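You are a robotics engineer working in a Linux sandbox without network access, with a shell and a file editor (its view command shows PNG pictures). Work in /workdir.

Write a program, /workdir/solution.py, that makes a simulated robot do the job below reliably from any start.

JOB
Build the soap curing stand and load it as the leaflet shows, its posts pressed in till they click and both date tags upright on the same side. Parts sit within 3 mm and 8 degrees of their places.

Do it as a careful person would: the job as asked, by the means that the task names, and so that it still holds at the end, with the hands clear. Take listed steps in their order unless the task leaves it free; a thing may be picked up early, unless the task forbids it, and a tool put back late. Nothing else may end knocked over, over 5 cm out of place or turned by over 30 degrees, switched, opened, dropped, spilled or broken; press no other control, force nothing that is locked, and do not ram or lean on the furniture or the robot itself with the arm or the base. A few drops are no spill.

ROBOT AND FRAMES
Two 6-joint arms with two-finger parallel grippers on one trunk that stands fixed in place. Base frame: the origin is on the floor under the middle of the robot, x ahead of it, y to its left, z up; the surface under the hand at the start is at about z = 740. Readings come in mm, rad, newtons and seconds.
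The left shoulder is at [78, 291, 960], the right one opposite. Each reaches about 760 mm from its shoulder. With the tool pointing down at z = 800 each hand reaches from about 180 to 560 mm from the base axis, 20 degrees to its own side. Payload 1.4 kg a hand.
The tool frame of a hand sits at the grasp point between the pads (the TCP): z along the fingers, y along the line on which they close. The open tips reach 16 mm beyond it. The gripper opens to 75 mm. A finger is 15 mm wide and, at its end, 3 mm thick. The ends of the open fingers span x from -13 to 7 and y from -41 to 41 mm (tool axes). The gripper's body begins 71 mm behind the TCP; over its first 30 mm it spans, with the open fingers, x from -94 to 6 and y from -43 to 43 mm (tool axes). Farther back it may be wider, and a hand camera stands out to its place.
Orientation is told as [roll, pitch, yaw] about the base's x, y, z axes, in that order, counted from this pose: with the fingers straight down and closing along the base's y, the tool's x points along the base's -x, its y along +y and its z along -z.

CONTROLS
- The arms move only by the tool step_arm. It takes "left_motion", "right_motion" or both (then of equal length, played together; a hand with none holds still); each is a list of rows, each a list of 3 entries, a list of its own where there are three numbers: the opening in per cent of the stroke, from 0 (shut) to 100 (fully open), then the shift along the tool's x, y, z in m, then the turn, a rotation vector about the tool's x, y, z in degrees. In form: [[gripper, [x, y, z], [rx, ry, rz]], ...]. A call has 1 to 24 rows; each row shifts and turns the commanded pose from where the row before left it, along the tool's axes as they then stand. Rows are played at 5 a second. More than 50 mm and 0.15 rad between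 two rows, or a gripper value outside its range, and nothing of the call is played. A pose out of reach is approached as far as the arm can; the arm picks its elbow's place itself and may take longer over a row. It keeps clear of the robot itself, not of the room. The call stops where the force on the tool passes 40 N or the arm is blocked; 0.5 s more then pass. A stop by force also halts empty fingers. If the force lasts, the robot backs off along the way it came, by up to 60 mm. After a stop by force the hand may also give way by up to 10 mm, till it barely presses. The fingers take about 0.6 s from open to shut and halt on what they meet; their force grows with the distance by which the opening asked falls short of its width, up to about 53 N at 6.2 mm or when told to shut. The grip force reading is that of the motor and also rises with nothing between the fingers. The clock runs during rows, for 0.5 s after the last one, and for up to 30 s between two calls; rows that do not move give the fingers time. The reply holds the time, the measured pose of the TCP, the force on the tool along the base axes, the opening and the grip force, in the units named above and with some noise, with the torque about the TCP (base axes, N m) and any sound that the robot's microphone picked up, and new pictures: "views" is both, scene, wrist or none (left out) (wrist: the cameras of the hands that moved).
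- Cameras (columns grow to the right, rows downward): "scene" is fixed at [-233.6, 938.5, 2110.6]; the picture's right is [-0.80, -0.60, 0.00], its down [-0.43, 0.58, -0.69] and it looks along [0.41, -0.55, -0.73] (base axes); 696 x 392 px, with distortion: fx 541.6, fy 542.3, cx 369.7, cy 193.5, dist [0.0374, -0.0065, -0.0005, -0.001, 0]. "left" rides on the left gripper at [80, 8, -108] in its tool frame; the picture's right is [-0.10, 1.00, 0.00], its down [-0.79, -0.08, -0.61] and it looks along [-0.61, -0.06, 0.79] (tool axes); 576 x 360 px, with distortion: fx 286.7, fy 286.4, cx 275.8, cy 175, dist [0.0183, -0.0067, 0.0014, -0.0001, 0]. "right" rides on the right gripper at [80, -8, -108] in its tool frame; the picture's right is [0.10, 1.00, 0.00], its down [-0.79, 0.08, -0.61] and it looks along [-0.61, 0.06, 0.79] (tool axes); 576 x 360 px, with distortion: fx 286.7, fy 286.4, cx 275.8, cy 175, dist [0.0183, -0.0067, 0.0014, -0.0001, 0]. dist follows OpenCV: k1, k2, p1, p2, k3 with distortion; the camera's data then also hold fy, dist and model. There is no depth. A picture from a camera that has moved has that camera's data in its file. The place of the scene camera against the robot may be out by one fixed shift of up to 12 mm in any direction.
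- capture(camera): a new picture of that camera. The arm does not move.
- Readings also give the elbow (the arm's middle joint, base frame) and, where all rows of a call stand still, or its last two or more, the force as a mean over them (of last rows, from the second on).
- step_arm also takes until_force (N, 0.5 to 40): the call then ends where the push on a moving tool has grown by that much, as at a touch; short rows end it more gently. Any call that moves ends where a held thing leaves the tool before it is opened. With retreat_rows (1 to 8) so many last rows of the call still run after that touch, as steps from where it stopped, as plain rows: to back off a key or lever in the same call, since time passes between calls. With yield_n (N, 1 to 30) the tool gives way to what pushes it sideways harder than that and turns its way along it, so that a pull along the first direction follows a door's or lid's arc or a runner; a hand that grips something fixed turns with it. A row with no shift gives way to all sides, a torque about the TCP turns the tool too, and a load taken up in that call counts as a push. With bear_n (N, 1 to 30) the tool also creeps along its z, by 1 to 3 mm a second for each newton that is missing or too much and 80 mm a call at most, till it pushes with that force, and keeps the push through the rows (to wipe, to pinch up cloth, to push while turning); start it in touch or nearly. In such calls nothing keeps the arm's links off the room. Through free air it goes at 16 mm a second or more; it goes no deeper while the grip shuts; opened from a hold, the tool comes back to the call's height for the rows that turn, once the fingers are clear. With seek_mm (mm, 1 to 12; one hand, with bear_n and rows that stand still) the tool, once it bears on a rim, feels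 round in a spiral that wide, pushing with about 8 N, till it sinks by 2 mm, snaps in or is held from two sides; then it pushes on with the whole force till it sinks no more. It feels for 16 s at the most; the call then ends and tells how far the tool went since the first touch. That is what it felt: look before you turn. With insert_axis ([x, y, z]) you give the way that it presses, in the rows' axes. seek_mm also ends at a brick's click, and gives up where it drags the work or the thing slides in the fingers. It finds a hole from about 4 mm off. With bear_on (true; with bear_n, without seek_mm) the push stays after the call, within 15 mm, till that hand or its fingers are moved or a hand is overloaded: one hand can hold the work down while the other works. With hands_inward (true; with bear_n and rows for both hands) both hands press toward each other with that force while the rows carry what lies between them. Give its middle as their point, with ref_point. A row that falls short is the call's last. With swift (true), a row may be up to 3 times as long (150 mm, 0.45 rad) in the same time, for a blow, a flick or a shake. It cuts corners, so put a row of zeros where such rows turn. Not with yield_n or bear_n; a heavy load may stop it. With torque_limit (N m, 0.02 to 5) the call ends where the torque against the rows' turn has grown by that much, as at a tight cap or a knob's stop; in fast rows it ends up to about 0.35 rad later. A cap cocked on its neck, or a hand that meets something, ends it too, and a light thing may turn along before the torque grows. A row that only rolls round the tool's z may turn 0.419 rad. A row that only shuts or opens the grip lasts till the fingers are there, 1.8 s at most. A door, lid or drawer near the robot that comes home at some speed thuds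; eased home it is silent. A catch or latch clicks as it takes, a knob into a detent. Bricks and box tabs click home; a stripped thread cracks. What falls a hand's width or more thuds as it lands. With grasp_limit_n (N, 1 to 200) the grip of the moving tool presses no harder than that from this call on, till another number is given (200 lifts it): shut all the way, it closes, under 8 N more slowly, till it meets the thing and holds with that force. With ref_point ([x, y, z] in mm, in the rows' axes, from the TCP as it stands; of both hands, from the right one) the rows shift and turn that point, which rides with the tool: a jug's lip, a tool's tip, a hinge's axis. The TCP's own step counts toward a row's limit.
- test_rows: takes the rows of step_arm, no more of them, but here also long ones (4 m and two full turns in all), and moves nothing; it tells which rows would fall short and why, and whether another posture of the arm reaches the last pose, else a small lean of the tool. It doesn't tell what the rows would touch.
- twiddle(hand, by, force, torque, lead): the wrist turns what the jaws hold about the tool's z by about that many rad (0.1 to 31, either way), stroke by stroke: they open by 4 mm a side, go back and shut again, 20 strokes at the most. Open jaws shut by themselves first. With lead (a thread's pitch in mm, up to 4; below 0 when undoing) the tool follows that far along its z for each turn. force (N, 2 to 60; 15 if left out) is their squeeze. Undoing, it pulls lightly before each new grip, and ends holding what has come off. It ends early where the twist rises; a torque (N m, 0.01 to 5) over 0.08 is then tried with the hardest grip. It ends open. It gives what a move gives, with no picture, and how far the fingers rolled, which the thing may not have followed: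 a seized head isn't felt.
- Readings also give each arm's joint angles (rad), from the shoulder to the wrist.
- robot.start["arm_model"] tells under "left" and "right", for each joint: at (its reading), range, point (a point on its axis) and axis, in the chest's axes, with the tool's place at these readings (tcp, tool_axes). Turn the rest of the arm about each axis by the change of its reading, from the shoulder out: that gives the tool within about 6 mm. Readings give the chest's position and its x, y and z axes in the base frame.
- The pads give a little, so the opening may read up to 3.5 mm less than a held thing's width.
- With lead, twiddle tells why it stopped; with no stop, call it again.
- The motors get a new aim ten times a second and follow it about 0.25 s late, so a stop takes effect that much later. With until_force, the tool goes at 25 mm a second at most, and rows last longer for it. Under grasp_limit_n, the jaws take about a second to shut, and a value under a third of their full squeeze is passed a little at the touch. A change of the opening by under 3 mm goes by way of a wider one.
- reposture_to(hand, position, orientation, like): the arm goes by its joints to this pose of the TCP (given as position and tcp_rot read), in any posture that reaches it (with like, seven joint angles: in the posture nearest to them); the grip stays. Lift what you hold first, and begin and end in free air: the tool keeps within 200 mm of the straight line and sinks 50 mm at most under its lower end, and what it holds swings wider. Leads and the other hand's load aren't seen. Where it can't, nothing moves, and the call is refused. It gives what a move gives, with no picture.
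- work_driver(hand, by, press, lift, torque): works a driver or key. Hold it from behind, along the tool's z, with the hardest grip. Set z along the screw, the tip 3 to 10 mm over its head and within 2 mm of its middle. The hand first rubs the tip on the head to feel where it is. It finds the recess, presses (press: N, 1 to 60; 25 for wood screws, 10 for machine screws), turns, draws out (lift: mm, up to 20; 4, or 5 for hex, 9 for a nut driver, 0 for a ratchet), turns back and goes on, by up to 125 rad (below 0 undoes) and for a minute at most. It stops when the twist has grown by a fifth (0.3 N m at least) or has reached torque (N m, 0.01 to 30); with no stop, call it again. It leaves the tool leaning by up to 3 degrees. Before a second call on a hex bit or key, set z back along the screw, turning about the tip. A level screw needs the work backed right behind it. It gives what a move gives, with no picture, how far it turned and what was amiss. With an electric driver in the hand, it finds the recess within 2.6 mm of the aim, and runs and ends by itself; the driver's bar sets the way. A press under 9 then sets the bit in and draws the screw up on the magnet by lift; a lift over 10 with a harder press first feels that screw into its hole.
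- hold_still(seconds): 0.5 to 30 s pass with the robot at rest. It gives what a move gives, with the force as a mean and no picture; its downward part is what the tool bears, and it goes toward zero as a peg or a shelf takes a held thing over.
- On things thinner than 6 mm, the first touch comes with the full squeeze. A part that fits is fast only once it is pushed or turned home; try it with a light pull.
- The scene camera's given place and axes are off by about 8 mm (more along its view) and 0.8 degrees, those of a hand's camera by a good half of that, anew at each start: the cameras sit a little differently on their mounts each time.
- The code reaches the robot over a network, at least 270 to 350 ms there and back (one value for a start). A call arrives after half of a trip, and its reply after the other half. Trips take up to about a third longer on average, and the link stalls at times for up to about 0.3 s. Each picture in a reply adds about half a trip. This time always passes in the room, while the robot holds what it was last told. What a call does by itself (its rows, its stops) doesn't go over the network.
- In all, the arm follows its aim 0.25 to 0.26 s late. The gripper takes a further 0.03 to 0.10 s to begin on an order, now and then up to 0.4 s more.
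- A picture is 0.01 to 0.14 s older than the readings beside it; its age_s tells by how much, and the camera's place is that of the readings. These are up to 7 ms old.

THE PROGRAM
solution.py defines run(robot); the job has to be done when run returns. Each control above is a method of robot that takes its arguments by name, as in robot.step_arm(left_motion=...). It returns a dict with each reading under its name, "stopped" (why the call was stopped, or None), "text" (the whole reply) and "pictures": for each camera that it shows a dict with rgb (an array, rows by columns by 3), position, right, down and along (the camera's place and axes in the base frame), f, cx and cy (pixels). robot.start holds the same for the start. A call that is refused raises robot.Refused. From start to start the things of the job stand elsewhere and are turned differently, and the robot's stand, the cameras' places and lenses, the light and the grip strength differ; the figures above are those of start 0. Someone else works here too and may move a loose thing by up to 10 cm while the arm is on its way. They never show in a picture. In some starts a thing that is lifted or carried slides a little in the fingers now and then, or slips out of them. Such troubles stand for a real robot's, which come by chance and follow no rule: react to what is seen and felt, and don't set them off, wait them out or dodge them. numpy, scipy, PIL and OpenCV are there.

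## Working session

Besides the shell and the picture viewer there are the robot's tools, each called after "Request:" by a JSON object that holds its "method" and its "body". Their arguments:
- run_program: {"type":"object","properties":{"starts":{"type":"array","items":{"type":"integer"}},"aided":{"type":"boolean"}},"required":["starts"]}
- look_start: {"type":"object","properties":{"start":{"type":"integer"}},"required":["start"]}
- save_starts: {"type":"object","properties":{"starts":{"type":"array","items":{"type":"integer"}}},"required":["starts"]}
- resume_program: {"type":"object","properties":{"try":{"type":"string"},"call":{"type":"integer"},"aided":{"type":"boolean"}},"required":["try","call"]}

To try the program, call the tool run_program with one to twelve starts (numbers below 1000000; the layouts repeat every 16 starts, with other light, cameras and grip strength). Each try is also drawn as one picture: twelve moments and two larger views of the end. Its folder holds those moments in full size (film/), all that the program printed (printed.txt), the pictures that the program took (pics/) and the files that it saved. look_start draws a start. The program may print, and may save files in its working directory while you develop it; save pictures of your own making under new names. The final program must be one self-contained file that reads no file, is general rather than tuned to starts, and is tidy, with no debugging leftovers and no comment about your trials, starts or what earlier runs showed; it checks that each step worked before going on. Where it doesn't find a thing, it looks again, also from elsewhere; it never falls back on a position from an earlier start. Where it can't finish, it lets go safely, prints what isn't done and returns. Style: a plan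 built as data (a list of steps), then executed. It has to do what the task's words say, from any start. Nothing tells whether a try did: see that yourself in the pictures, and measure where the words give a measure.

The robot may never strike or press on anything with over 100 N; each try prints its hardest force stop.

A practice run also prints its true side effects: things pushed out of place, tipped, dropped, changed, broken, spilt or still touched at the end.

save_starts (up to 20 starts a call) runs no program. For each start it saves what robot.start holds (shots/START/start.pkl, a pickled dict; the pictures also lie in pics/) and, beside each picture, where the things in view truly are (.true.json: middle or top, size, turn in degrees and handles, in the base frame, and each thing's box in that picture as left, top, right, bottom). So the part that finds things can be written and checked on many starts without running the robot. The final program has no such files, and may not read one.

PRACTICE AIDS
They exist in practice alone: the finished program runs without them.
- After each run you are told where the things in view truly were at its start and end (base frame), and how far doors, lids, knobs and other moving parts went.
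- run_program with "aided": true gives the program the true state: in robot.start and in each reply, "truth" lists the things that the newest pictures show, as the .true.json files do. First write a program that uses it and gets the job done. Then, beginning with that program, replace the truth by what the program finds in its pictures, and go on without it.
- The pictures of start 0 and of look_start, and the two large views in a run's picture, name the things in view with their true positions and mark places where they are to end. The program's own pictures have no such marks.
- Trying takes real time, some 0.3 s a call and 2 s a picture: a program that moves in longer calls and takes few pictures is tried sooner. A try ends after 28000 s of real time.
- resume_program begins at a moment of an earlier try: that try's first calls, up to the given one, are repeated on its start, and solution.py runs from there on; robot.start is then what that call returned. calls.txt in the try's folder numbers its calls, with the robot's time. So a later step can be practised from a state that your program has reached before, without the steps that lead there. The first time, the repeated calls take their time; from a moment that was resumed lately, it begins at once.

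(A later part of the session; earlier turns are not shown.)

```bash
cd /workdir; cat src/30_picture.py src/40_trays.py
```

```text
# ------------------------------------------------------------------------------ pictures

# Logs of red over green and of green over blue. Charcoal is a grey darker than what is round it.
COLOURS = {"grey": (0.04, 0.12), "charcoal": (0.17, 0.2), "clay": (-0.13, 0.35), "rose": (0.36, 0.03),
           "honey": (0.27, 1.05), "blue": (-0.25, -0.15), "orange": (0.36, 0.7), "wood": (0.27, 0.42),
           "brown": (0.42, 0.4)}
UNSEEN, GREY, CHARCOAL = -1, 0, 1


def unlike(logs, colour):
    """How far the logs of colours are from a named colour, which pales in bright light."""
    red, green, blue = np.moveaxis(logs, -1, 0)
    strength = 1 - 0.7 * (green - 4.95).clip(0)
    return np.hypot(red - green - strength * COLOURS[colour][0], 0.7 * (green - blue - strength * COLOURS[colour][1]))


def camera_pose(shot):
    left, _, right = np.linalg.svd(np.array([shot["right"], shot["down"], shot["along"]]).T)
    pose = shift(shot["position"])
    pose[:3, :3] = left @ right
    return pose


class Picture:
    """A picture of a hand camera, with the pose that it was taken from."""

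    def __init__(self, shot, arm):
        self.arm, self.width = arm, arm.width
        self.joints = arm.chain.solve(camera_pose(shot) @ inverse(arm.mount))[0]
        self.rgb = cv2.GaussianBlur(np.asarray(shot["rgb"], np.uint8), (0, 0), 0.6)
        self.focal = np.array([shot["f"], shot.get("fy", shot["f"])])
        self.centre = np.array([shot["cx"], shot["cy"]])
        self.dist = np.array(shot.get("dist", np.zeros(5)), float)
        self.size = np.array(self.rgb.shape[1::-1])
        self.update()

    def update(self):
        """Works out the camera's pose, and which pixels the hand covers."""
        self.tool = self.arm.true(self.joints)
        self.pose = self.tool @ self.arm.eye
        self.hand = np.zeros(self.rgb.shape[:2], np.uint8)
        fingers = finger_points(self.width + 0.01)
        body = np.array(list(itertools.product((7, -94), (-46, 46), (-66, -100))), float)
        for part in (fingers[fingers[:, 1] > 0], fingers[fingers[:, 1] < 0], body):
            pixels = self.project(carry(self.tool, part))
            cv2.fillConvexPoly(self.hand, cv2.convexHull(pixels.round().astype(np.int32)), 1)
        self.hand = cv2.dilate(self.hand, np.ones((9, 9), np.uint8))

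    def local(self, points):
        return (points - self.pose[:3, 3]) @ self.pose[:3, :3]

    def project(self, points):
        local = self.local(points)
        x, y = np.moveaxis(local[..., :2] / np.maximum(local[..., 2:], 1), -1, 0).clip(-4, 4)
        k1, k2, p1, p2 = self.dist[:4]
        r2 = np.minimum(x * x + y * y, 2)
        radial = 1 + k1 * r2 + k2 * r2 * r2
        return self.centre + self.focal * np.stack([x * radial + 2 * p1 * x * y + p2 * (r2 + 2 * x * x),
                                                    y * radial + p1 * (r2 + 2 * y * y) + 2 * p2 * x * y], -1)

    def sees(self, points, pixels):
        """Which points lie in the picture and not behind the hand."""
        inside = np.all((pixels > 2) & (pixels < self.size - 3), -1) & (self.local(points)[..., 2] > 20)
        whole = np.where(inside[..., None], pixels, 0).round().astype(int)
        in_tool = (points - self.tool[:3, 3]) @ self.tool[:3, :3]
        between = (abs(in_tool[..., 1]) < self.width / 2 + 2) & (self.width > 14) & (in_tool[..., 2] > -60)
        return inside & ((self.hand[whole[..., 1], whole[..., 0]] == 0) | (in_tool[..., 0] > 9) | between)

    def colours(self, pixels):
        """The colours at a two-dimensional array of pixels."""
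        pixels = pixels.astype(np.float32)
        return cv2.remap(self.rgb, pixels[..., 0], pixels[..., 1], cv2.INTER_LINEAR,
                         borderMode=cv2.BORDER_REPLICATE).astype(np.float32)

    def named(self):
        """The number of the nearest named colour of each pixel."""
        logs = np.log(self.rgb.astype(np.float32) + 6)
        distances = [unlike(logs, colour) for colour in COLOURS]
        distances[CHARCOAL] += (logs[..., 1] > 4.8)
        named = np.argmin(distances, 0).astype(np.int8)
        around = cv2.morphologyEx(logs[..., 1], cv2.MORPH_CLOSE, np.ones((91, 91), np.uint8))
        dark = (around - logs[..., 1] > 0.42) & (logs[..., 1] < 4.65)
        return np.where(named <= CHARCOAL, dark, named)

    def labels(self, points):
        """The number of the named colour at each point, or UNSEEN."""
        pixels = self.project(points)
        seen = self.sees(points, pixels)
        columns, rows = pixels[seen].round().astype(int).T
        found = np.full(seen.shape, UNSEEN, np.int8)
        found[seen] = self.named[rows, columns]
        return found


def hidden(eye, points, boxes, inset=0.3):
    """Which points have one of the boxes between them and the eye."""
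    found = np.zeros(len(points), bool)
    way = eye - points + 1e-9
    for centre, half in boxes:
        low, high = (centre - half + inset - points) / way, (centre + half - inset - points) / way
        enter, leave = np.minimum(low, high).max(1), np.maximum(low, high).min(1)
        found |= (leave > np.maximum(enter, 0)) & (enter < 1)
    return found


def visible_edges(picture, thing, pose, others=()):
    """Points on the edges that the picture shows of a thing, their outward normals and kinds."""
    edges, boxes, rounding = thing.shape
    if thing.kind == "post":
        pose = pose @ turn(Z, heading(carry(inverse(pose), picture.pose[:3, 3])))
    eye = carry(inverse(pose), picture.pose[:3, 3])
    way = eye - edges[:, :3]
    front, back = (way * edges[:, 3:6]).sum(1) > 0, (way * edges[:, 6:9]).sum(1) > 0
    edges = edges[np.where(edges[:, 9] == RIM, front, front != back)]
    points, kinds = edges[:, :3], edges[:, 9]
    normals = unit(np.cross(np.cross(edges[:, 3:6], edges[:, 6:9]), points - eye))
    outward = edges[:, 6:9] + edges[:, 3:6] * (kinds == OUTLINE)[:, None]
    normals *= np.sign((normals * outward).sum(1))[:, None]
    points = points + rounding * normals
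    keep = np.ones(len(points), bool)
    if len(boxes) > 1:
        keep = ~hidden(eye, points, boxes) & ((kinds == RIM) | ~hidden(2 * points - eye, points, boxes))
    points, normals, kinds = carry(pose, points[keep]), normals[keep] @ pose[:3, :3].T, kinds[keep]
    keep = picture.sees(points, picture.project(points))
    for other in others:
        back = inverse(other.pose)
        keep &= ~hidden(carry(back, picture.pose[:3, 3]), carry(back, points), other.shape.boxes)
    return points[keep], normals[keep], kinds[keep]


def edge_strength(rgb, thing, kinds):
    """How much the colours along lines across a thing's edges look like leaving it, at each step."""
    logs = np.log(rgb + 6)
    if thing.kind in TRAY_TOP:
        like = logs[..., 0] - logs[..., 2] * (kinds == OUTLINE)[:, None]
        return 0.95 * (like[:, 2:-6] - like[:, 6:-2])
    away, light = unlike(logs, thing.colour), logs[..., 1]
    own = (2.5 - away[:, :-8] / 0.12).clip(0, 1)
    if thing.colour == "charcoal":
        away, own = away + 0.7 * light, own * ((4.8 - light[:, :-8]) / 0.2).clip(0, 1)
    rise = np.sqrt((away[:, 6:-2] - away[:, 2:-6]).clip(0) * (away[:, 8:] - away[:, :-8]).clip(0))
    shading = (abs(light[:, 2:-6] - light[:, 6:-2]) - 0.03).clip(0, 0.2)
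    return own * (rise + shading * (0.5 if thing.kind == "post" else 0.2))


def match_edges(picture, thing, pixels, across, kinds, reach):
    """How far outward each edge lies from where it is expected (pixels), and how clear it is."""
    steps = np.arange(-reach - 2, reach + 2.01, 0.5)
    line = pixels[:, None] + across[:, None] * steps[:, None]
    along = across[:, None, ::-1] * [1.3, -1.3]
    rgb = sum(picture.colours(line + k * along) for k in (-1, 0, 1)) / 3
    drop = edge_strength(rgb, thing, kinds)
    slope = norm(rgb[:, 4:-2] - rgb[:, 2:-4])
    peak = (slope[:, 1:-1] >= slope[:, :-2]) & (slope[:, 1:-1] > slope[:, 2:])
    merit = peak * np.sqrt(drop.clip(0, 0.5)) * np.exp(-0.8 * (steps[4:-4] / reach) ** 2)
    best, rows = merit.argmax(1), np.arange(len(pixels))
    before, top, after = (slope[rows, best + k] for k in range(3))
    offset = steps[best + 4] + 0.25 * (before - after) / np.minimum(before - 2 * top + after, -1e-6)
    clear = np.clip((drop[rows, best] - 0.02) / 0.1, 0, 1) * (merit.max(1) > 0)
    return offset.clip(-reach, reach), clear


Fit = namedtuple("Fit", "pose support samples information")


def moved(pose, step):
    """A pose shifted and turned about its own origin, both along the base frame's axes."""
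    return shift(pose[:3, 3] + step[:3]) @ twist(np.r_[0, 0, 0, step[3:]]) @ shift(-pose[:3, 3]) @ pose


def step_between(start, end):
    return np.r_[end[:3, 3] - start[:3, 3], cv2.Rodrigues(end[:3, :3] @ start[:3, :3].T)[0].ravel()]


def spread(along, degrees, axes=np.eye(3)):
    """The information matrix of a pose known to so many mm and degrees along the given axes."""
    sigma = np.r_[np.broadcast_to(along, 3), np.radians(np.broadcast_to(degrees, 3))]
    both = np.kron(np.eye(2), axes)
    return both @ np.diag(sigma ** -2.0) @ both.T


def fit_edges(pictures, thing, start, prior, reaches, others=(), expected=None):
    """Moves the thing's model from start onto its edges in the pictures.

    prior holds it to the expected pose. Each of several pictures may be off by a pixel or
    two. support counts the edge samples that agree in the end.
    """
    pose, expected, size = start, start if expected is None else expected, 6 + 2 * len(pictures)
    stiffness, slips = np.eye(size) * (0.5 if len(pictures) > 1 else 1e6), np.zeros(size - 6)
    stiffness[:6, :6] = prior
    for reach in reaches:
        rows, offsets, weights = [np.zeros((0, size))], [[]], [[]]
        for k, picture in enumerate(pictures):
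            points, normals, kinds = visible_edges(picture, thing, pose, others)
            if len(points):
                across, own = (normals @ picture.pose[:3, :3])[:, :2], slice(2 * k, 2 * k + 2)
                scale = picture.focal[0] / picture.local(points)[:, 2] / norm(across)
                row = np.zeros((len(points), size))
                row[:, :6] = np.c_[normals, np.cross(points - pose[:3, 3], normals)] * scale[:, None]
                row[:, 6:][:, own] = unit(across)
                offset, clear = match_edges(picture, thing, picture.project(points) + slips[own], unit(across),
                                            kinds, reach)
                rows.append(row)
                offsets.append(offset)
                weights.append(clear)
        rows, offsets, weights = np.vstack(rows), np.concatenate(offsets), np.concatenate(weights)
        astray, step = np.r_[step_between(expected, pose), slips], np.zeros(size)
        for k in range(4):
            weighted = rows.T * (0.3 * weights / (1 + ((offsets - rows @ step) * (2 + k) / reach) ** 2))
            step = np.linalg.solve(weighted @ rows + stiffness, weighted @ offsets - stiffness @ astray)
        pose, slips = moved(pose, step[:6]), slips + step[6:]
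    agreed = weights * np.exp(-0.5 * ((offsets - rows @ step) / max(0.6, 0.25 * reach)) ** 2)
    return Fit(pose, agreed.sum(), len(agreed), (weighted @ rows)[:6, :6])


def share(fit):
    return fit.support / max(fit.samples, 12)


# ----------------------------------------------------- the trays, and calibration by them

def floor_plan(corner, size, cell, height):
    """A level grid of points; rows run along x and columns along y."""
    xs, ys = (corner[k] + cell * np.arange(int(size[k] / cell)) for k in (0, 1))
    return np.stack(np.meshgrid(xs, ys, [height], indexing="ij"), -1)[:, :, 0]


def patch(half, yaw, cell, size):
    """A turned rectangle as a filter kernel for such a grid."""
    points = floor_plan((-size * cell, -size * cell), [(2 * size + 1.5) * cell] * 2, cell, 0)
    local = abs(points @ turn(Z, yaw)[:3, :2])
    return np.clip((np.array(half[:2]) - local) / cell + 0.5, 0, 1).prod(-1).astype(np.float32)


def spot_trays(picture):
    """Finds base and deck as long wooden patches and fits them. The darker one is the base."""
    cell = 5.0
    grid = floor_plan((200, -650), (560, 1100), cell, MAT_Z + 20)
    pixels = picture.project(grid)
    rgb, seen = picture.colours(pixels) + 10, picture.sees(grid, pixels).astype(np.float32)
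    warmth = np.log(rgb[..., 0] / rgb[..., 2])
    wooden = np.tanh((warmth - np.percentile(warmth[seen > 0], 20) - 0.35) * 6).astype(np.float32) * seen
    yaws, scores = np.arange(-24, 25, 4), []
    for yaw in yaws:
        inner, outer = patch((46, 172), yaw, cell, 44), patch((76, 210), yaw, cell, 44)
        ring = outer - patch((60, 190), yaw, cell, 44)
        scores.append(cv2.filter2D(wooden, -1, inner / inner.sum() - ring / ring.sum(), borderType=0))
    best, best_yaw, found = np.max(scores, 0), np.argmax(scores, 0), []
    for _ in range(4):
        cell_at = np.unravel_index(best.argmax(), best.shape)
        guess = level(np.r_[grid[cell_at][:2], MAT_Z], yaws[best_yaw[cell_at]])
        inside = np.all(abs(carry(inverse(guess), grid)[..., :2]) < (45, 170), -1) & (seen > 0)
        best[np.all(abs(carry(inverse(guess), grid)[..., :2]) < (80, 200), -1)] = -9
        for kind, colour in (("base", "brown"), ("deck", "wood")):
            thing = Thing(kind, colour, guess)
            fit = max((fit_edges([picture], thing, guess @ shift((x, y, 0)), spread(30, 5), (12, 9, 6, 4, 3, 2))
                       for x in (-7, 7) for y in (-24, -8, 8, 24)), key=lambda fit: fit.support)
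            thing.pose = fit.pose
            if share(fit) > 0.55 and fit.support > 120 and inside.any():
                found.append((thing, fit.support, np.median(rgb[inside][:, 1])))
    pairs = [(base, deck) for base, deck in itertools.permutations(found, 2)
             if (base[0].kind, deck[0].kind) == ("base", "deck") and base[2] < 0.8 * deck[2]]
    if not pairs:
        return None
    base, deck = max(pairs, key=lambda pair: pair[0][1] + pair[1][1])
    return base[0], deck[0]


def sight_trays(picture, trays):
    """Fits the trays in a picture whose camera may point several degrees off."""
    logs = np.log(picture.rgb.astype(np.float32) + 10)
    maps = []
    for channel in (logs[..., 0] - logs[..., 2], logs[..., 0]):
        right, down = (cv2.Sobel(channel, -1, k, 1 - k) / 4 for k in (1, 0))
        for cos, sin, _ in spokes(12).tolist():
            fall = (-(right * cos + down * sin) - abs(right * sin - down * cos) - 0.02).clip(0, 0.12)
            maps.append(cv2.GaussianBlur(cv2.dilate(fall, np.ones((5, 5))), (0, 0), 1.5)[::2, ::2])
    maps = np.pad(np.array(maps), ((0, 0), (60, 60), (60, 60)))
    samples = [visible_edges(picture, tray, tray.pose) for tray in trays]
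    points, normals, kinds = (np.concatenate(part)[::3] for part in zip(*samples))
    camera, steps, tried = picture.pose, np.arange(-4, 5, 1), []
    for right, down, roll in itertools.product(range(-48, 49, 16), range(-48, 49, 16), range(-6, 7, 2)):
        picture.pose = camera @ twist(np.r_[0, 0, 0, np.array([down, right]) / picture.focal, np.radians(roll)])
        across = normals @ picture.pose[:3, :3]
        layer = (np.round(np.arctan2(across[:, 1], across[:, 0]) * 6 / np.pi) % 12 + 12 * kinds).astype(int)
        at = (picture.project(points) / 2).round().clip(-50, picture.size // 2 + 50).astype(int) + 60
        votes = maps[layer[:, None, None], at[:, 1, None, None] + steps[:, None], at[:, 0, None, None] + steps].sum(0)
        row, column = np.unravel_index(votes.argmax(), votes.shape)
        rest = np.array([steps[row], -steps[column]]) * 2 / picture.focal
        tried.append((votes.max(), picture.pose @ twist(np.r_[0, 0, 0, rest, 0])))
    picture.pose = camera
    starts = [camera @ inverse(pose) for _, pose in sorted(tried, key=lambda trial: -trial[0])[:4]]
    return [max((fit_edges([picture], tray, start @ tray.pose, spread(15, 2), (10, 7, 5, 3, 2, 2))
                 for start in starts), key=lambda fit: fit.support) for tray in trays]


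FINGERTIP = np.array([7.5, 0.0, 12.7])


def find_fingertip(pictures):
    """Where the camera sees the shut fingers' tip: their outline is in all its pictures."""
    edges = 0
    for picture in pictures:
        logs = np.log(picture.rgb.astype(np.float32) + 10)
        edges += np.minimum(np.hypot(norm(cv2.Sobel(logs, -1, 1, 0)), norm(cv2.Sobel(logs, -1, 0, 1))), 3)
    flank = [(0, side * (2.2 + 0.152 * back), -back) for back in range(2, 23) for side in (-1, 1)]
    outline = FINGERTIP + np.array(flank + [(0, y, 0) for y in np.linspace(-1, 1, 9)])
    pixels = picture.project(carry(picture.tool, np.vstack([outline, outline * (1, 0, 1) - 3 * Z, FINGERTIP])))
    offset = np.zeros(2)
    for step, count, calm in ((1.0, 24, 1), (0.1, 15, 0)):
        tries = offset + step * np.array(list(itertools.product(range(-count, count + 1), repeat=2)))
        at = (pixels[None, :-1] + tries[:, None]).astype(np.float32)
        on, within = np.split(cv2.remap(edges, at[..., 0], at[..., 1], cv2.INTER_CUBIC), 2, axis=1)
        offset = tries[(on.sum(1) - calm * within.sum(1)).argmax()]
    return (pixels[-1] + offset - picture.centre) / picture.focal


Sighting = namedtuple("Sighting", "picture tray in_camera weight")
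ERROR_SIGMA = np.r_[np.radians([0.3, 0.3, 0.3, 4, 4, 4]), 30, 30, 30, 5, 5, 5, np.radians([0.5] * 3)]


def sighting(picture, tray, fit):
    """A tray's pose as one camera saw it, weighted in the tray's own axes."""
    axes = np.kron(np.eye(2), fit.pose[:3, :3])
    variance = inverse(axes.T @ fit.information @ axes + spread(50, 10)) + inverse(spread(0.6, 0.15))
    return Sighting(picture, tray, inverse(picture.pose) @ fit.pose, np.linalg.cholesky(inverse(variance)).T)


def calibrate(arms, trays, sightings):
    """Fits the arms' errors and the trays' places so that all sightings agree."""
    def apply(values):
        for k, arm in enumerate(arms):
            arm.error = values[15 * k:15 * k + 15]
        for tray, (x, y, yaw) in zip(trays, values[30:].reshape(-1, 3)):
            tray.pose = level((x, y, MAT_Z), yaw)

    def misfit(seen):
        arm = seen.picture.arm
        return seen.weight @ difference(seen.tray.pose, arm.true(seen.picture.joints) @ arm.eye @ seen.in_camera)

    def belief(arm):
        """The errors are small, and nearly cancel at the TCP in front of the shoulder."""
        ahead = hand_pose(arm.chain.shoulder + (340, 0, -60))
        astray = arm.true(arm.chain.solve(ahead)[0])[:3, 3] - ahead[:3, 3]
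        tip = carry(inverse(arm.eye), FINGERTIP)
        tip_astray = [] if arm.fingertip is None else (tip[:2] / tip[2] - arm.fingertip) / (0.002, 0.004)
        return np.r_[arm.error / ERROR_SIGMA, astray / (1.5, 3, 1.5), tip_astray]

    def residuals(values):
        apply(values)
        return np.concatenate([misfit(seen) for seen in sightings] + [belief(arm) for arm in arms])

    values = np.r_[arms[0].error, arms[1].error,
                   np.ravel([(*tray.position[:2], heading(tray.pose[:3, 0])) for tray in trays])]
    probes = np.diag(np.r_[ERROR_SIGMA, ERROR_SIGMA, np.ones(3 * len(trays))] * 1e-3)
    for k in range(6):
        now = residuals(values)
        if k % 3 == 0:
            slopes = np.array([residuals(values + probe) - now for probe in probes]).T
        weights = np.ones(len(now))
        sizes = norm(now[:6 * len(sightings)].reshape(-1, 6))
        weights[:6 * len(sightings)] = np.repeat(1 / (1 + (sizes / max(4, 2 * np.median(sizes))) ** 2), 6)
        values = values - probes @ np.linalg.solve(slopes.T * weights @ slopes, slopes.T * weights @ now)
    apply(values)
    return np.array([norm(misfit(seen)) for seen in sightings])


def face_slot(tray, pictures):
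    """Turns the tray's frame round if the pictures show its slot on the other side."""
    darkness = []
    for side in (1, -1):
        lines = np.array([[(side * (SLOT_X + x), y, TRAY_TOP[tray.kind]) for y in range(-16, 17, 4)]
                          for x in (-6, -1, 0, 1, 6)], float)
        ratios = []
        for picture in pictures:
            points = carry(tray.pose, lines)
            pixels = picture.project(points)
            if picture.sees(points, pixels).all():
                light = np.median(picture.colours(pixels)[..., 0], 1) + 5
                ratios.append(light[1:4].min() / light[[0, 4]].min())
        darkness.append(np.median(ratios) if ratios else 0.9)
    if darkness[1] < darkness[0]:
        tray.pose = tray.pose @ turn(Z, 180)
    return darkness
```

```bash
cd /workdir; cat src/45_search.py src/50_room.py
```

```text
# ------------------------------------------------------------- the table and what is on it
# Lengths on the table count from the place that is meant for the base.

TABLE_X, TABLE_Y, MAT_X, MAT_Y = (-257, 282), 600, (-222, 62), 436
SILL_Y, SILL_Z = 540, (215, 275)
LEAFLET_FOOT, LEAFLET_LEAN, LEAFLET_HALF = 82, 30, np.array([2.0, 210.0, 150.0])
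PLATFORM = (shift((35, 0, 860)), (120, 428, 30))


def best_shift(pictures, borders, direction, shifts):
    """The shift at which pictures get darker across borders, each given as points and a step."""
    light = np.vstack([points - step for points, step in borders]) + shifts[:, None, None] * direction
    dark = np.vstack([points + step for points, step in borders]) + shifts[:, None, None] * direction
    total = np.zeros(len(shifts))
    for picture in pictures:
        pixels = picture.project(light), picture.project(dark)
        fall = np.log(picture.colours(pixels[0])[..., 2] + 6) - np.log(picture.colours(pixels[1])[..., 2] + 6)
        total += (fall.clip(-0.5, 0.5) * picture.sees(light, pixels[0]) * picture.sees(dark, pixels[1])).sum(1)
    return shifts[total.argmax()] * direction


class Table:
    """Where the table with its mat, the walls, the window sill and the leaflet are."""

    def __init__(self, pictures, base):
        def line(start, end):
            return self.origin + np.linspace(start, end, 20)

        self.origin = np.r_[base.position[:2], TABLE_Z]
        shifts = np.arange(-160, 161, 2.0)
        self.origin += best_shift(pictures, [(line((x, -450, 0), (x, 450, 0)), 4 * np.sign(x) * X)
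                                             for x in TABLE_X], X, shifts)
        self.origin += best_shift(pictures, [(line((-200, y, z), (50, y, z)), 4 * side * Y) for y, z, side in
                                             ((-TABLE_Y, 0, -1), (-MAT_Y, 6, 1), (MAT_Y, 6, -1))], Y, shifts)
        board = shift(self.origin + LEAFLET_FOOT * X) @ turn(Y, LEAFLET_LEAN) @ shift(LEAFLET_HALF[2] * Z)
        sides = [(carry(board, np.linspace((0, side, 0), (0, side, 0.9), 20) * LEAFLET_HALF), 5 * side * Y)
                 for side in (-1, 1)]
        board = shift(best_shift(pictures, sides, Y, shifts)) @ board
        self.leaflet = (board @ shift(40 * X), LEAFLET_HALF + (40, 3, 3))
        self.holders = []
        self.fixtures = [self.block(TABLE_X, (-900, 2000), (-60, -5)), self.block(MAT_X, (-MAT_Y, MAT_Y), (-50, 1)),
                         self.leaflet,
                         self.block((TABLE_X[1], 600), (-900, 2000), (0, 900)),
                         self.block((-900, 600), (-900, -TABLE_Y), (0, 900)),
                         self.block((-900, 600), (-900, -SILL_Y), SILL_Z),
                         self.block(TABLE_X, (TABLE_Y + 30, 2000), (0, 80)),
                         PLATFORM]

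    def block(self, *ranges):
        ranges = np.array(ranges, float)
        return shift(self.origin + ranges.mean(1)), np.diff(ranges)[:, 0] / 2

    def inside(self, points, xs, half_width):
        """How far points lie inside a rectangle on the table."""
        x, y = np.moveaxis((points - self.origin)[..., :2], -1, 0)
        return np.minimum(np.minimum(x - xs[0], xs[1] - x), half_width - abs(y))

    def ground(self, points):
        return np.where(self.inside(points, MAT_X, MAT_Y) > 0, MAT_Z, TABLE_Z)


# The ways in which a thing can rest: its turn, the height of its middle and the yaws that differ.
STANCES = {"soap": [(np.eye(4), 25, 180), (turn(X, 90), 11, 180), (turn(Y, 90), 35, 180)],
           "tag": [(np.eye(4), 20, 180), (turn(Y, 90), 1.5, 90)],
           "post": [(np.eye(4), 56, 1), (turn(Y, 90), 9, 360)],
           "base": [(np.eye(4), 0, 180)], "deck": [(np.eye(4), 0, 180)]}
# The ways in which it can lean on something after a fall.
LEANING = {"soap": [(turn(X, 30), 27, 360), (turn(X, 60), 22, 360), (turn(Y, 30), 39, 360), (turn(Y, 60), 42, 360)],
           "tag": [(turn(Y, 30), 18, 360), (turn(Y, 60), 11, 360)],
           "post": [(turn(Y, tilt), 5 + 50 * abs(np.cos(np.radians(tilt))), 360) for tilt in (25, 50, 70, 110, 130, 155)]}
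CELL, POST_PITCH = np.array([5.0, 5.0, 10.0]), 52.0


class Search:
    """Finds things by the colours that several pictures agree on in a grid of space."""

    def __init__(self, pictures, table, centre, radius, top=850):
        self.pictures, self.table = pictures, table
        low = np.maximum(centre[:2] - radius, table.origin[:2] + (TABLE_X[0], -TABLE_Y))
        high = np.minimum(centre[:2] + radius, table.origin[:2] + (TABLE_X[1], TABLE_Y - 20))
        self.grid = np.moveaxis(np.mgrid[low[0]:high[0]:CELL[0], low[1]:high[1]:CELL[1],
                                         TABLE_Z + 6:top:CELL[2]], 0, -1).astype(np.float32)
        self.votes = np.zeros((len(COLOURS),) + self.grid.shape[:3], np.float32)
        for picture in pictures:
            labels = picture.labels(self.grid)
            weight = np.minimum(1, (380 / norm(self.grid - picture.pose[:3, 3])) ** 3)
            for number, votes in enumerate(self.votes):
                votes += weight * (labels == number)

    def occupancy(self, colour, others):
        """How surely each cell outside the known things is filled with a colour."""
        own, grey = self.votes[list(COLOURS).index(colour)], self.votes[GREY]
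        if colour == "wood":
            own = own + 0.7 * self.votes[list(COLOURS).index("orange")]
        filled = own / (own + 2 * grey + 0.4 * (self.votes.sum(0) - own - grey) + 0.2)
        some = filled > 0.05
        known = Obstacles(others, [self.table.leaflet] + self.table.holders)
        filled[some] *= known.gaps(self.grid[some], far=6.0) > 4
        return filled

    def guesses(self, filled, boxes, stances):
        """For each stance and yaw of a shape: its pose, its height, and the best score and layer by place."""
        corners = np.array(list(itertools.product((-1, 0, 1), repeat=3)))
        inner = [centre + corners * np.maximum(half - 5, 0) for centre, half in boxes]
        outer = np.vstack([(points + corners * 14)[abs(corners).sum(1) % 3 > 0] for points in inner])
        reach = norm(outer).max()
        pad = np.ceil(reach / CELL).astype(int)
        padded = np.pad(filled, np.c_[pad, pad])

        def mean(points):
            cells = np.unique((points / CELL).round().astype(int), axis=0) + pad
            return sum(padded[x:, y:, z:][tuple(slice(n) for n in filled.shape)] for x, y, z in cells) / len(cells)

        for stance, height, yaws in stances:
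            lift = self.grid[..., 2] - self.table.ground(self.grid) - height
            unlikely = np.clip((abs(lift) - 5) / 40, 0, 0.25) + 9 * (lift < -6)
            for yaw in range(0, yaws, 5 if reach > 80 else 15):
                pose = turn(Z, yaw) @ stance
                around = carry(pose, outer)
                score = mean(carry(pose, np.vstack(inner))) - 0.7 * mean(around[around[:, 2] > -height]) - unlikely
                yield pose, height, score.max(2), score.argmax(2)

    def find_posts(self, others):
        """The four posts that stand in a row, and the bar that holds them."""
        places = POST_PITCH * np.array([-1.5, -0.5, 0.5, 1.5])[:, None] * Y
        boxes = [(place, SHAPES["post"].boxes[0][1]) for place in places]
        pose, height, score, _ = max(self.guesses(self.occupancy("wood", others), boxes, [(np.eye(4), 56, 180)]),
                                     key=lambda guess: guess[2].max())
        middle = self.grid[np.unravel_index(score.argmax(), score.shape)][0].astype(float)
        pose = shift(np.r_[middle[:2], MAT_Z + height]) @ pose
        posts = [Thing("post", "wood", shift(place)) for place in carry(pose, places)]
        for post in posts + posts:
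            post.pose = refit(self.pictures, post, spread((4, 4, 0.5), 0.3), (7, 5, 3, 2), others + posts).pose
        row = posts[-1].position - posts[0].position
        bar = level(np.mean([post.position for post in posts], 0) - (height - 7) * Z, heading(row))
        return (posts, (bar, np.array([112.0, 20.0, 7.0]))) if score.max() > 0.3 else ([], None)

    def find(self, kind, colour, count, others, fallen):
        """Up to count things of a kind and colour that are not among the others."""
        stances, prior = STANCES[kind][:1 if kind == "tag" else None], spread((12, 12, 3), (5, 5, 20))
        if fallen and kind in LEANING:
            stances, prior = STANCES[kind] + LEANING[kind], spread((12, 12, 6), (12, 12, 20))
        guesses = self.guesses(self.occupancy(colour, others), SHAPES[kind].boxes[:1], stances)
        poses, heights, scores, layers = (np.array(part) for part in zip(*guesses))
        floor, found = self.grid[:, :, 0], []
        for _ in range(count + 3):
            if scores.max() < 0.12 or sum(share(fit) > 0.6 for fit, _ in found) >= count:
                break
            distance = norm(floor - floor[np.unravel_index(scores.max(0).argmax(), floor.shape[:2])])
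            local = np.where(distance < 25, scores, -9).reshape(len(poses), -1)
            fits = []
            for k in np.argsort(-local.max(1))[:30 if fallen else 8]:
                cell = np.unravel_index(local[k].argmax(), floor.shape[:2])
                position = self.grid[cell][layers[k][cell]].astype(float)
                resting = self.table.ground(position) + heights[k]
                position[2] = resting if position[2] < resting + 9 else position[2]
                thing = Thing(kind, colour, shift(position) @ poses[k])
                fits.append(refit(self.pictures, thing, prior, (9, 6, 4, 3, 2), others))
            for rank in range(2):
                thing.pose = max(fits, key=lambda fit: fit.support * share(fit)).pose
                fits.append(refit(self.pictures, thing, prior, (6, 4, 3, 2), others))
            fit = max(fits, key=lambda fit: fit.support * share(fit))
            thing.pose = fit.pose
            scores[:, distance < 18] = -9
            if share(fit) > 0.3 and all(norm(thing.position - other.position) > 20 for _, other in found):
                found.append((fit, thing))
                scores[:, thing.covers(floor, 12)] = -9
        return sorted(found, key=lambda entry: -share(entry[0]))[:count]


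def refit(pictures, thing, prior, reaches, others):
    """Fits a thing from its last known pose, in the pictures that show it best."""
    def worth(picture):
        points = carry(thing.pose, thing.shape.edges[::7, :3])
        return picture.sees(points, picture.project(points)).mean() / norm(thing.position - picture.pose[:3, 3])

    near = [other for other in others if other is not thing and
            (other.kind in TRAY_TOP or norm(other.position - thing.position) < 160)]
    return fit_edges(sorted(pictures, key=worth)[-6:], thing, thing.pose, prior, reaches, near)
# ------------------------------------------------------------------------- keeping clear

def hand_balls(opening):
    """The hand as balls (x, y, z, radius) in the tool frame."""
    body = [(x, y, z, 13) for x in np.linspace(-83, -4, 5) for y in (-33, -11, 11, 33) for z in (-76, -96)]
    motor = [(-44, 0, -122, 42), (-44, 0, -160, 42)]
    camera = [(87, 0, -117, 22)] + [(x, 0, -112, 10) for x in (18, 36, 54)]
    fingers = finger_points(opening)
    return np.vstack([np.c_[fingers, np.zeros(len(fingers))], body, motor, camera])


def surface_points(thing, spacing=14):
    """Points over the boxes of a thing, in its own frame."""
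    points = []
    for centre, half in thing.shape.boxes:
        grid = np.array(list(itertools.product(*(np.linspace(-1, 1, 2 + int(2 * h / spacing)) for h in half))))
        points.append(centre + half * grid[abs(grid).max(1) == 1])
    return np.vstack(points)


class Obstacles:
    """Boxes to keep clear of, above the table."""

    def __init__(self, things, fixtures=()):
        self.things = things
        boxes = [(thing.pose @ shift(centre), half) for thing in things for centre, half in thing.shape.boxes]
        poses, halves = zip(*(boxes + list(fixtures)))
        self.poses, self.halves = np.array(poses), np.array(halves, float)
        self.extent = (abs(self.poses[:, :3, :3]) @ self.halves[..., None])[..., 0]

    def gaps(self, points, radii=0.0, far=40.0):
        """How far each ball stays from the nearest box, up to far."""
        gaps = np.full(points.shape[:-1], far)
        radii = np.broadcast_to(radii, gaps.shape)
        cloud, centres = points.reshape(-1, 3), self.poses[:, :3, 3]
        away = np.maximum(cloud.min(0, initial=1e9) - centres, centres - cloud.max(0, initial=-1e9)) - self.extent
        some = away.max(1) < far + radii.max(initial=0)
        for pose, half, extent in zip(self.poses[some], self.halves[some], self.extent[some]):
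            near = (abs(points - pose[:3, 3]) - extent).max(-1) < far + radii
            if near.any():
                beyond = abs((points[near] - pose[:3, 3]) @ pose[:3, :3]) - half
                gap = norm(np.maximum(beyond, 0)) + np.minimum(beyond.max(1), 0) - radii[near]
                gaps[near] = np.minimum(gaps[near], gap)
        return gaps

    def clearance(self, arm, joints, balls, far=12.0):
        """The smallest gap of the hand, wrist and forearm for each row of joint readings."""
        tools = arm.true(joints)
        points = balls[:, :3] @ np.swapaxes(tools[:, :3, :3], 1, 2) + tools[:, None, :3, 3]
        elbow, end, wrist = np.split(arm.chain.links(arm.true_joints(joints)), 3, axis=1)
        forearm = end + (elbow - end) * np.array([[0], [0.25], [0.5], [0.75], [1]])
        motor = wrist + 58 * unit(np.cross(wrist - end, np.cross(Z, wrist - arm.chain.shoulder)))
        radii = np.r_[balls[:, 3], [45] * 5, 38]
        return self.gaps(np.concatenate([points, forearm, motor], 1), radii, far).min(1)


def raised(arm, joints, height, pull):
    """Joints that take the tool up to a height and nearer to the shoulder, as far as they can."""
    pose = arm.chain.forward(joints)
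    inward = unit((arm.chain.shoulder - pose[:3, 3]) * (1, 1, 0))
    joints = arm.chain.solve(shift(max(0, height - pose[2, 3]) * Z + pull * inward) @ pose)[0]
    joints = joints + max(0, FOREARM_BEND + 0.45 - joints[2]) * np.array([0, -0.5, 1, -0.5, 0, 0])
    return np.clip(joints, JOINT_LOW + 0.07, JOINT_HIGH - 0.07)


def eased(arm, corners, pace):
    """Joint readings along the corners, in rows that start and end gently, and the way gone."""
    fine = np.vstack([np.linspace(a, b, 30) for a, b in zip(corners, corners[1:])])
    poses = arm.chain.forward(fine)
    turned = np.linalg.norm(np.diff(poses[:, :3, :3], axis=0), axis=(1, 2)) * 215
    gone = np.r_[0, np.cumsum(np.maximum(norm(np.diff(poses[:, :3, 3], axis=0)), turned))]
    marks = [0.0]
    while marks[-1] < gone[-1] or len(marks) == 1:
        marks.append(min(gone[-1], marks[-1] + min(pace, 12 + marks[-1], 6 + 0.5 * (gone[-1] - marks[-1]))))
    return np.stack([np.interp(marks, gone, column) for column in fine.T], 1), np.array(marks)


def route(arm, goal, obstacles, margin):
    """The lowest way to the goal joints that keeps the hand and its load clear of things."""
    balls = hand_balls(max(arm.width, arm.opening))
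    if arm.load:
        points = carry(arm.hold, surface_points(arm.load))
        balls = np.vstack([balls, np.c_[points, np.zeros(len(points))]])
    best = None
    for height, pull in ((0, 0), (880, 0), (920, 0), (960, 0), (960, 70), (1010, 0), (1010, 70), (1070, 100)):
        vias = [raised(arm, end, height, pull) for end in (arm.joints, goal)] if height else []
        way, gone = eased(arm, [arm.joints] + vias + [goal], 32 if arm.load else 40)
        gaps = obstacles.clearance(arm, np.vstack([way, (way[1:] + way[:-1]) / 2]), balls, margin + 2.0)
        gone = np.r_[gone, (gone[1:] + gone[:-1]) / 2]
        wanted = np.minimum(gaps[0] + 0.15 * gone, gaps[len(way) - 1] + 0.15 * (gone.max() - gone)) - 2
        lack = (np.minimum(wanted, margin) - gaps).max()
        if best is None or lack < best[0]:
            best = lack, way[1:], gaps.min() - min(gaps[0], gaps[len(way) - 1], 4)
        if lack <= 0:
            break
    if best[2] < -3:
        raise Trouble("no free way")
    return best[1]
```

```bash
cd /workdir; cat src/60_planner.py
```

```text
# -------------------------------------------------------------------------------- grasps

Grasp = namedtuple("Grasp", "pose width cost")
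Move = namedtuple("Move", "cost thing arm grasp askew target seat")
BACK_OFF, RETREAT, LIFT = 58.0, 36.0, 26.0
REGRASP_COST, SWITCH_COST, ASKEW_COST = 3.5, 0.4, 0.09
# Fingers that close askew to a soap by so many degrees turn it square to themselves.
ASKEW = np.array([0, -10, 10, -20, 20, -30, 30, -40, 40])
# How far below its origin the foot of a thing is.
FOOT = {"soap": 25, "tag": 20, "post": 53, "deck": 0}


def fan(closing, angles, width, cost, point, back):
    """Grasps that close along one axis of a thing and come at a point from several angles."""
    for angle in angles:
        approach = carry(turn(closing, angle), X if closing[2] else -Z)
        pose = shift(point - approach * back)
        pose[:3, :3] = np.c_[np.cross(closing, approach), closing, approach]
        yield Grasp(pose, width, cost)


def soap_grasps(closing, cost):
    """Grasps over the middle of a soap, just inside its skin and, for a far reach, at a corner."""
    for pose, width, _ in fan(closing, np.arange(0, 180, 7.5), 2 * SOAP_HALF @ closing, cost, 0 * Z, 0):
        approach = pose[:3, 2]
        skin = max(15, np.min(SOAP_HALF / (abs(approach) + 1e-6)) - 5)
        corner = np.sign(approach.round(1)) * (SOAP_HALF - 9)
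        for back, more in ((13 * approach, 0), (skin * approach, 0.3), (corner + 16 * approach, 1.5)):
            yield Grasp(shift(-back) @ pose, width, cost + more)


def post_grasps(height):
    """Grasps of a post at a height above its middle. Those that keep its foot in view cost less."""
    for grasp in fan(Y, np.arange(-52.5, 53, 7.5), 18, 0, height * Z, 2):
        x, _, z = carry(inverse(grasp.pose), -FOOT["post"] * Z)
        yield grasp._replace(cost=max(0, 18 - np.degrees(np.arctan2(80 - x, 108 + z))) / 8)


GRASPS = {"soap": [*soap_grasps(X, 0.7), *soap_grasps(Y, 0), *soap_grasps(Z, 0.2)],
          "tag": [*fan(Y, np.arange(-52.5, 53, 3.75), 40, 0, 12 * Z, 6)],
          "post": [*post_grasps(28), *post_grasps(12), *fan(Y, np.arange(-135, 136, 7.5), 18, 1.2, 20 * Z, 11)],
          "deck": [*fan(Y, np.arange(-52.5, 53, 7.5), 10, 0, 44 * Z, 5), *fan(X, np.arange(-30, 31, 7.5), 50, 0.4, 44 * Z, 5)]}
GRASPS["deck"] += [Grasp(turn(Z, 180) @ pose, *rest) for pose, *rest in GRASPS["deck"]]
SYMMETRIES = {"soap": [np.eye(4)] + [turn(axis, 180) for axis in (X, Y, Z)], "tag": [np.eye(4), turn(Z, 180)],
              "post": [turn(Z, yaw) for yaw in range(0, 360, 10)], "deck": [np.eye(4)]}
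HAND_CORNERS = np.array([(7.5, 0, 16, 0), (-7, 0, 16, 0), (-94, 0, -71, 8), (87, 0, -117, 23)])


def opening_for(width, askew):
    """An opening that just lets the fingers pass a thing, which may stand askew to them."""
    return min(STROKE, width + 10 + 1.3 * abs(askew))


def release_for(width):
    """An opening that just frees a thing."""
    return min(STROKE, width + (4 if abs(width - 2 * TAG_HALF[1]) < 2 else 8))


def backed(tools, distance):
    """Tool poses moved back and up from grasps."""
    tools = tools.copy()
    tools[..., :3, 3] += distance * unit(Z - tools[..., :3, 2])
    return tools


def swung(pose, yaw):
    """A pose turned about the vertical through its origin."""
    return moved(pose, np.r_[0, 0, 0, 0, 0, np.radians(yaw)])


def approach_poses(tools, back=BACK_OFF):
    """Tool poses of grasps, and on the ways to them and up from them."""
    return np.stack([tools, backed(tools, back / 2), backed(tools, back), shift(LIFT * Z) @ tools])


class Choices:
    """What it costs each arm to take or leave a thing with each grasp, at several resting poses.

    Reach is worked out for all of them at once, the room round the hand only by check.
    """

    def __init__(self, arms, table, kind, poses, grasps):
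        self.arms, self.kind, self.poses = arms, kind, np.array(poses)
        self.grasps = grasps
        self.copies = np.array(SYMMETRIES[kind])[:, None] @ np.array([grasp.pose for grasp in self.grasps])
        self.costs = np.full((len(poses), len(arms)) + self.copies.shape[:2], np.inf, np.float32)
        self.checked = set()
        upward = np.einsum("pi,sgij->psgj", self.poses[:, 2, :3], self.copies[:, :, :3, :3])
        row, copy, grasp = np.nonzero((upward[..., 2] < -0.48) & (abs(upward[..., 1]) < 0.5))
        tools = self.poses[row] @ self.copies[copy, grasp]
        corners = HAND_CORNERS[:, :3] @ np.swapaxes(tools[:, :3, :3], 1, 2) + tools[:, None, :3, 3]
        above = (corners[..., 2] - HAND_CORNERS[:, 3] - table.ground(corners)).min(1)
        lean = np.degrees(np.arctan2(-tools[:, 2, 0], -tools[:, 2, 2]))
        cost = np.array([each.cost for each in self.grasps])[grasp] + abs(lean - 18) / 90 + abs(tools[:, 2, 1]) + (abs(lean) > 56)
        for number, arm in enumerate(arms):
            room = arm.solve(tools)[1]
            self.costs[row, number, copy, grasp] = np.where((room > 0) & (above > 2),
                                                            cost + (1 - room / 30).clip(0) ** 2, np.inf)

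    def check(self, row, obstacles, real=None, askew=0, leaving=False):
        """Strikes out the grasps at one pose for which there is no room. real is the thing as it stands."""
        self.checked.add(row)
        itself = Obstacles([real or Thing(self.kind, "", self.poses[row])])
        widths = np.array([grasp.width for grasp in self.grasps])
        self.costs[row, ..., widths + bool(askew) * (10 + 0.7 * abs(askew)) > STROKE] = np.inf
        if askew:
            pads = (self.poses[row] @ self.copies @ (0, 0, 14, 1))[..., :3]
            self.costs[row, :, itself.gaps(pads) > -3] = np.inf
        for (arm, costs), width in itertools.product(zip(self.arms, self.costs[row]), set(widths)):
            some = np.isfinite(costs) & (widths == width)
            if some.any():
                joints, room = arm.solve(approach_poses(self.poses[row] @ self.copies[some],
                                                        RETREAT if leaving else BACK_OFF))
                balls = hand_balls(release_for(width) if leaving else opening_for(width, askew))
                gap = obstacles.clearance(arm, joints.reshape(-1, 6), balls).reshape(room.shape).min(0)
                own = itself.clearance(arm, joints[:3].reshape(-1, 6), balls).reshape(3, -1).min(0)
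                costs[some] += np.where((room.min(0) > -3) & (gap > (-4 if leaving and self.kind == "tag" else 2)) & (own > 1.5),
                                        (1.5 - gap / 6).clip(0), np.inf)

    def shun(self, failures):
        """Makes grasps dearer that are like those which have failed, given as arms and tool poses."""
        for arm, tool in failures:
            rows = np.nonzero(norm(self.poses[:, :3, 3] - tool[:3, 3]) < 60)[0]
            likeness = np.einsum("pij,sgjk,ik->psg", self.poses[rows, :3, :3], self.copies[..., :3, :3], tool[:3, :3])
            if arm in self.arms:
                self.costs[rows, self.arms.index(arm)] += 0.8 * np.exp(12 * (likeness - 3))

    def best(self):
        """Rows of poses by columns of arm and grasp, whichever way round the thing is taken."""
        return self.costs.min(2).reshape(len(self.poses), -1)

    def choice(self, row, column):
        """The arm, the grasp, and the symmetry by which it fits the pose."""
        number, grasp = divmod(column, len(self.grasps))
        return self.arms[number], self.grasps[grasp], SYMMETRIES[self.kind][self.costs[row, number, :, grasp].argmin()]


class Planner:
    """Finds how to take one thing to a goal, if need be by setting it down on the way."""

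    def __init__(self, arms, table, thing, others):
        self.table, self.thing = table, thing
        self.obstacles = Obstacles(others, table.fixtures + table.holders)
        self.holder = next((arm for arm in arms if arm.load is thing), None)
        self.askew = ASKEW if thing.kind == "soap" and not self.holder else ASKEW[:1]
        if self.holder:
            self.arms, self.grasps = [self.holder], [Grasp(inverse(self.holder.hold), self.holder.span, 0)]
            self.source = self.choices([thing.pose])
            self.source.costs[:], self.source.costs[0, 0, 0, 0], self.source.checked = np.inf, 0, {0}
        else:
            self.arms, self.grasps = arms, GRASPS[thing.kind]
            self.source = self.choices([swung(thing.pose, askew) for askew in self.askew])
            self.source.check(0, self.obstacles)

    def choices(self, poses):
        choices = Choices(self.arms, self.table, self.thing.kind, poses, self.grasps)
        choices.shun(self.thing.failures)
        return choices

    def resting_poses(self, any_stance=False):
        """Poses in which the thing could be set down, on the freest spots of table and mat."""
        table, thing = self.table, self.thing
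        if thing.kind == "deck":
            spots = [thing.position] + [table.origin + (x, y, 0) for x in (-150, -138) for y in (-25, 0, 25)]
            return [level(np.r_[spot[:2], MAT_Z], yaw) for spot in spots for yaw in (0, 180)]
        grid = floor_plan(table.origin[:2] + (TABLE_X[0], -TABLE_Y), (540, 1200), 15, MAT_Z + 14).reshape(-1, 3)
        raised_things = Obstacles(self.obstacles.things, table.holders + table.fixtures[2:])
        free = np.minimum(raised_things.gaps(grid, far=110.0), table.inside(grid, TABLE_X, TABLE_Y) + 10)
        distance = np.min([norm((grid - arm.chain.shoulder)[:, :2]) for arm in self.arms], 0)
        free[(abs(table.inside(grid, MAT_X, MAT_Y)) < 42) | (distance > 620) | (free < 40) | (grid[:, 0] < 270)] = 0
        free[table.inside(grid, TABLE_X, TABLE_Y) < 70] = 0
        poses = []
        while free.max() > 0 and len(poses) < 1300:
            spot = grid[free.argmax()]
            free[norm(grid - spot) < 50] = 0
            for stance, height, yaws in STANCES[thing.kind][thing.kind != "soap" and not any_stance:]:
                poses += [level(np.r_[spot[:2], table.ground(spot) + height], yaw) @ stance
                          for yaw in range(0, 180 if thing.kind == "soap" else 360, 15)]
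        return poses

    def check_stop(self, stops, row):
        """Strikes out a resting pose, or grasps at it, if other things are too near."""
        points = carry(stops.poses[row], surface_points(self.thing))
        points[:, 2] = np.maximum(points[:, 2], MAT_Z + 8)
        if self.obstacles.gaps(points).min() < 9:
            stops.costs[row] = np.inf
        stops.check(row, self.obstacles)

    def move_aside(self, places=(), any_stance=False):
        """The cheapest move that sets the thing down well away from some places, or None."""
        poses = [pose for pose in self.resting_poses(any_stance)
                 if all(norm(pose[:3, 3] - place) > 190 for place in places)]
        if not poses:
            return None
        stops = self.choices(poses)
        extra = norm(stops.poses[:, :3, 3] - self.thing.position) / 400 + (abs(stops.poses[:, 2, 2]) < 0.5)
        while True:
            totals = stops.best() + self.source.best()[0] + extra[:, None]
            row, column = np.unravel_index(totals.argmin(), totals.shape)
            if not np.isfinite(totals.min()):
                return None
            if row in stops.checked:
                return self.joined(0, stops, row, column, totals.min())
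            self.check_stop(stops, row)

    def drag_nearer(self):
        """A move that draws a soap towards a shoulder with the shut fingertips on its top, or None."""
        thing, moves = self.thing, []
        if thing.kind != "soap" or abs(thing.pose[2, :3]).max() < 0.98:
            return None
        spots = carry(thing.pose, CORNERS * (SOAP_HALF - 8)) + 8 * Z
        spots = spots[spots[:, 2].argsort()[4:]]
        for arm, turned, length in itertools.product(self.arms, range(-60, 61, 15), (35, 60)):
            facing = heading(thing.position - arm.chain.shoulder)
            way = carry(turn(Z, facing + turned), -length * X)
            swept = carry(thing.pose, surface_points(thing)) + np.linspace(way / 3, way + 25 * unit(way), 4)[:, None]
            swept[..., 2] = np.maximum(swept[..., 2], thing.position[2] + 3)
            if self.obstacles.gaps(swept).min() < 4 or self.table.inside(swept, TABLE_X, TABLE_Y).min() < 10:
                continue
            tools = np.array([hand_pose(spot, facing + yaw, lean) @ shift(-FINGERTIP - Z) for spot in spots
                              for yaw in range(-45, 46, 15) for lean in (15, 30, 42, 51, 60)])
            poses = np.concatenate([approach_poses(tools)[:3], [shift(way * part) @ tools for part in (0.5, 1)]])
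            joints, room = arm.solve(poses)
            gaps = self.obstacles.clearance(arm, joints.reshape(-1, 6), hand_balls(0)).reshape(room.shape).min(0)
            worth = np.minimum(gaps - 2, room.min(0)) + 2 * tools[:, 2, 2] ** 2
            if worth.max() > 0:
                grasp = Grasp(inverse(thing.pose) @ tools[worth.argmax()], 0, 0)
                cost = -worth.max() - length * np.cos(np.radians(turned)) / 4
                moves.append(Move(cost, thing, arm, grasp, 0, shift(way) @ thing.pose, None))
        return min(moves, key=lambda move: move.cost, default=None)

    def joined(self, first, stops, row, column, cost):
        arm, grasp, taken = self.source.choice(first, column)
        target = stops.poses[row] @ stops.choice(row, column)[2] @ inverse(taken)
        return Move(cost, self.thing, arm, grasp._replace(pose=taken @ grasp.pose), self.askew[first], target, None)

    def is_taken(self, goal):
        """Whether a loose thing lies where this one is to go."""
        loose = [other for other in self.obstacles.things if not other.seat and other.kind != "base"]
        return bool(loose) and Obstacles(loose).gaps(carry(goal, surface_points(self.thing))).min() < 1

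    def move_to(self, seat, goal, active, direct):
        """The first move of the cheapest way to a seat whose pose is the goal, or None."""
        if self.is_taken(goal):
            return None
        stops = self.choices([goal] + ([] if direct else self.resting_poses()))
        stops.check(0, self.obstacles, leaving=True)
        tall = (stops.poses[:, 2, 3] > MAT_Z + 27) * (self.thing.kind == "soap") * 0.7
        switch = np.repeat([SWITCH_COST * (arm is not active) for arm in self.arms], len(stops.grasps))
        costs = stops.best()
        while True:
            rest = np.r_[0, np.full(len(costs) - 1, np.inf)]
            for _ in range(0 if direct else 3):
                by_grasp = (costs + rest[:, None]).min(0)
                rest[1:] = (REGRASP_COST + tall + (costs + by_grasp).min(1))[1:]
            by_grasp = (costs + rest[:, None]).min(0)
            totals = self.source.best() + by_grasp + switch + ASKEW_COST * abs(self.askew)[:, None]
            first, column = np.unravel_index(totals.argmin(), totals.shape)
            if not np.isfinite(totals.min()):
                return None
            if first not in self.source.checked:
                self.source.check(first, self.obstacles, self.thing, self.askew[first])
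                continue
            rows = [(costs[:, column] + rest).argmin()]
            while rows[-1] and len(rows) < 5:
                rows.append((costs[:, (costs[rows[-1]] + by_grasp).argmin()] + rest).argmin())
            if stops.checked.issuperset(rows):
                move = self.joined(first, stops, rows[0], column, totals.min())
                return move._replace(seat=None if rows[0] else seat)
            for row in set(rows) - stops.checked:
                self.check_stop(stops, row)
                costs[row] = stops.costs[row].min(1).ravel()
```

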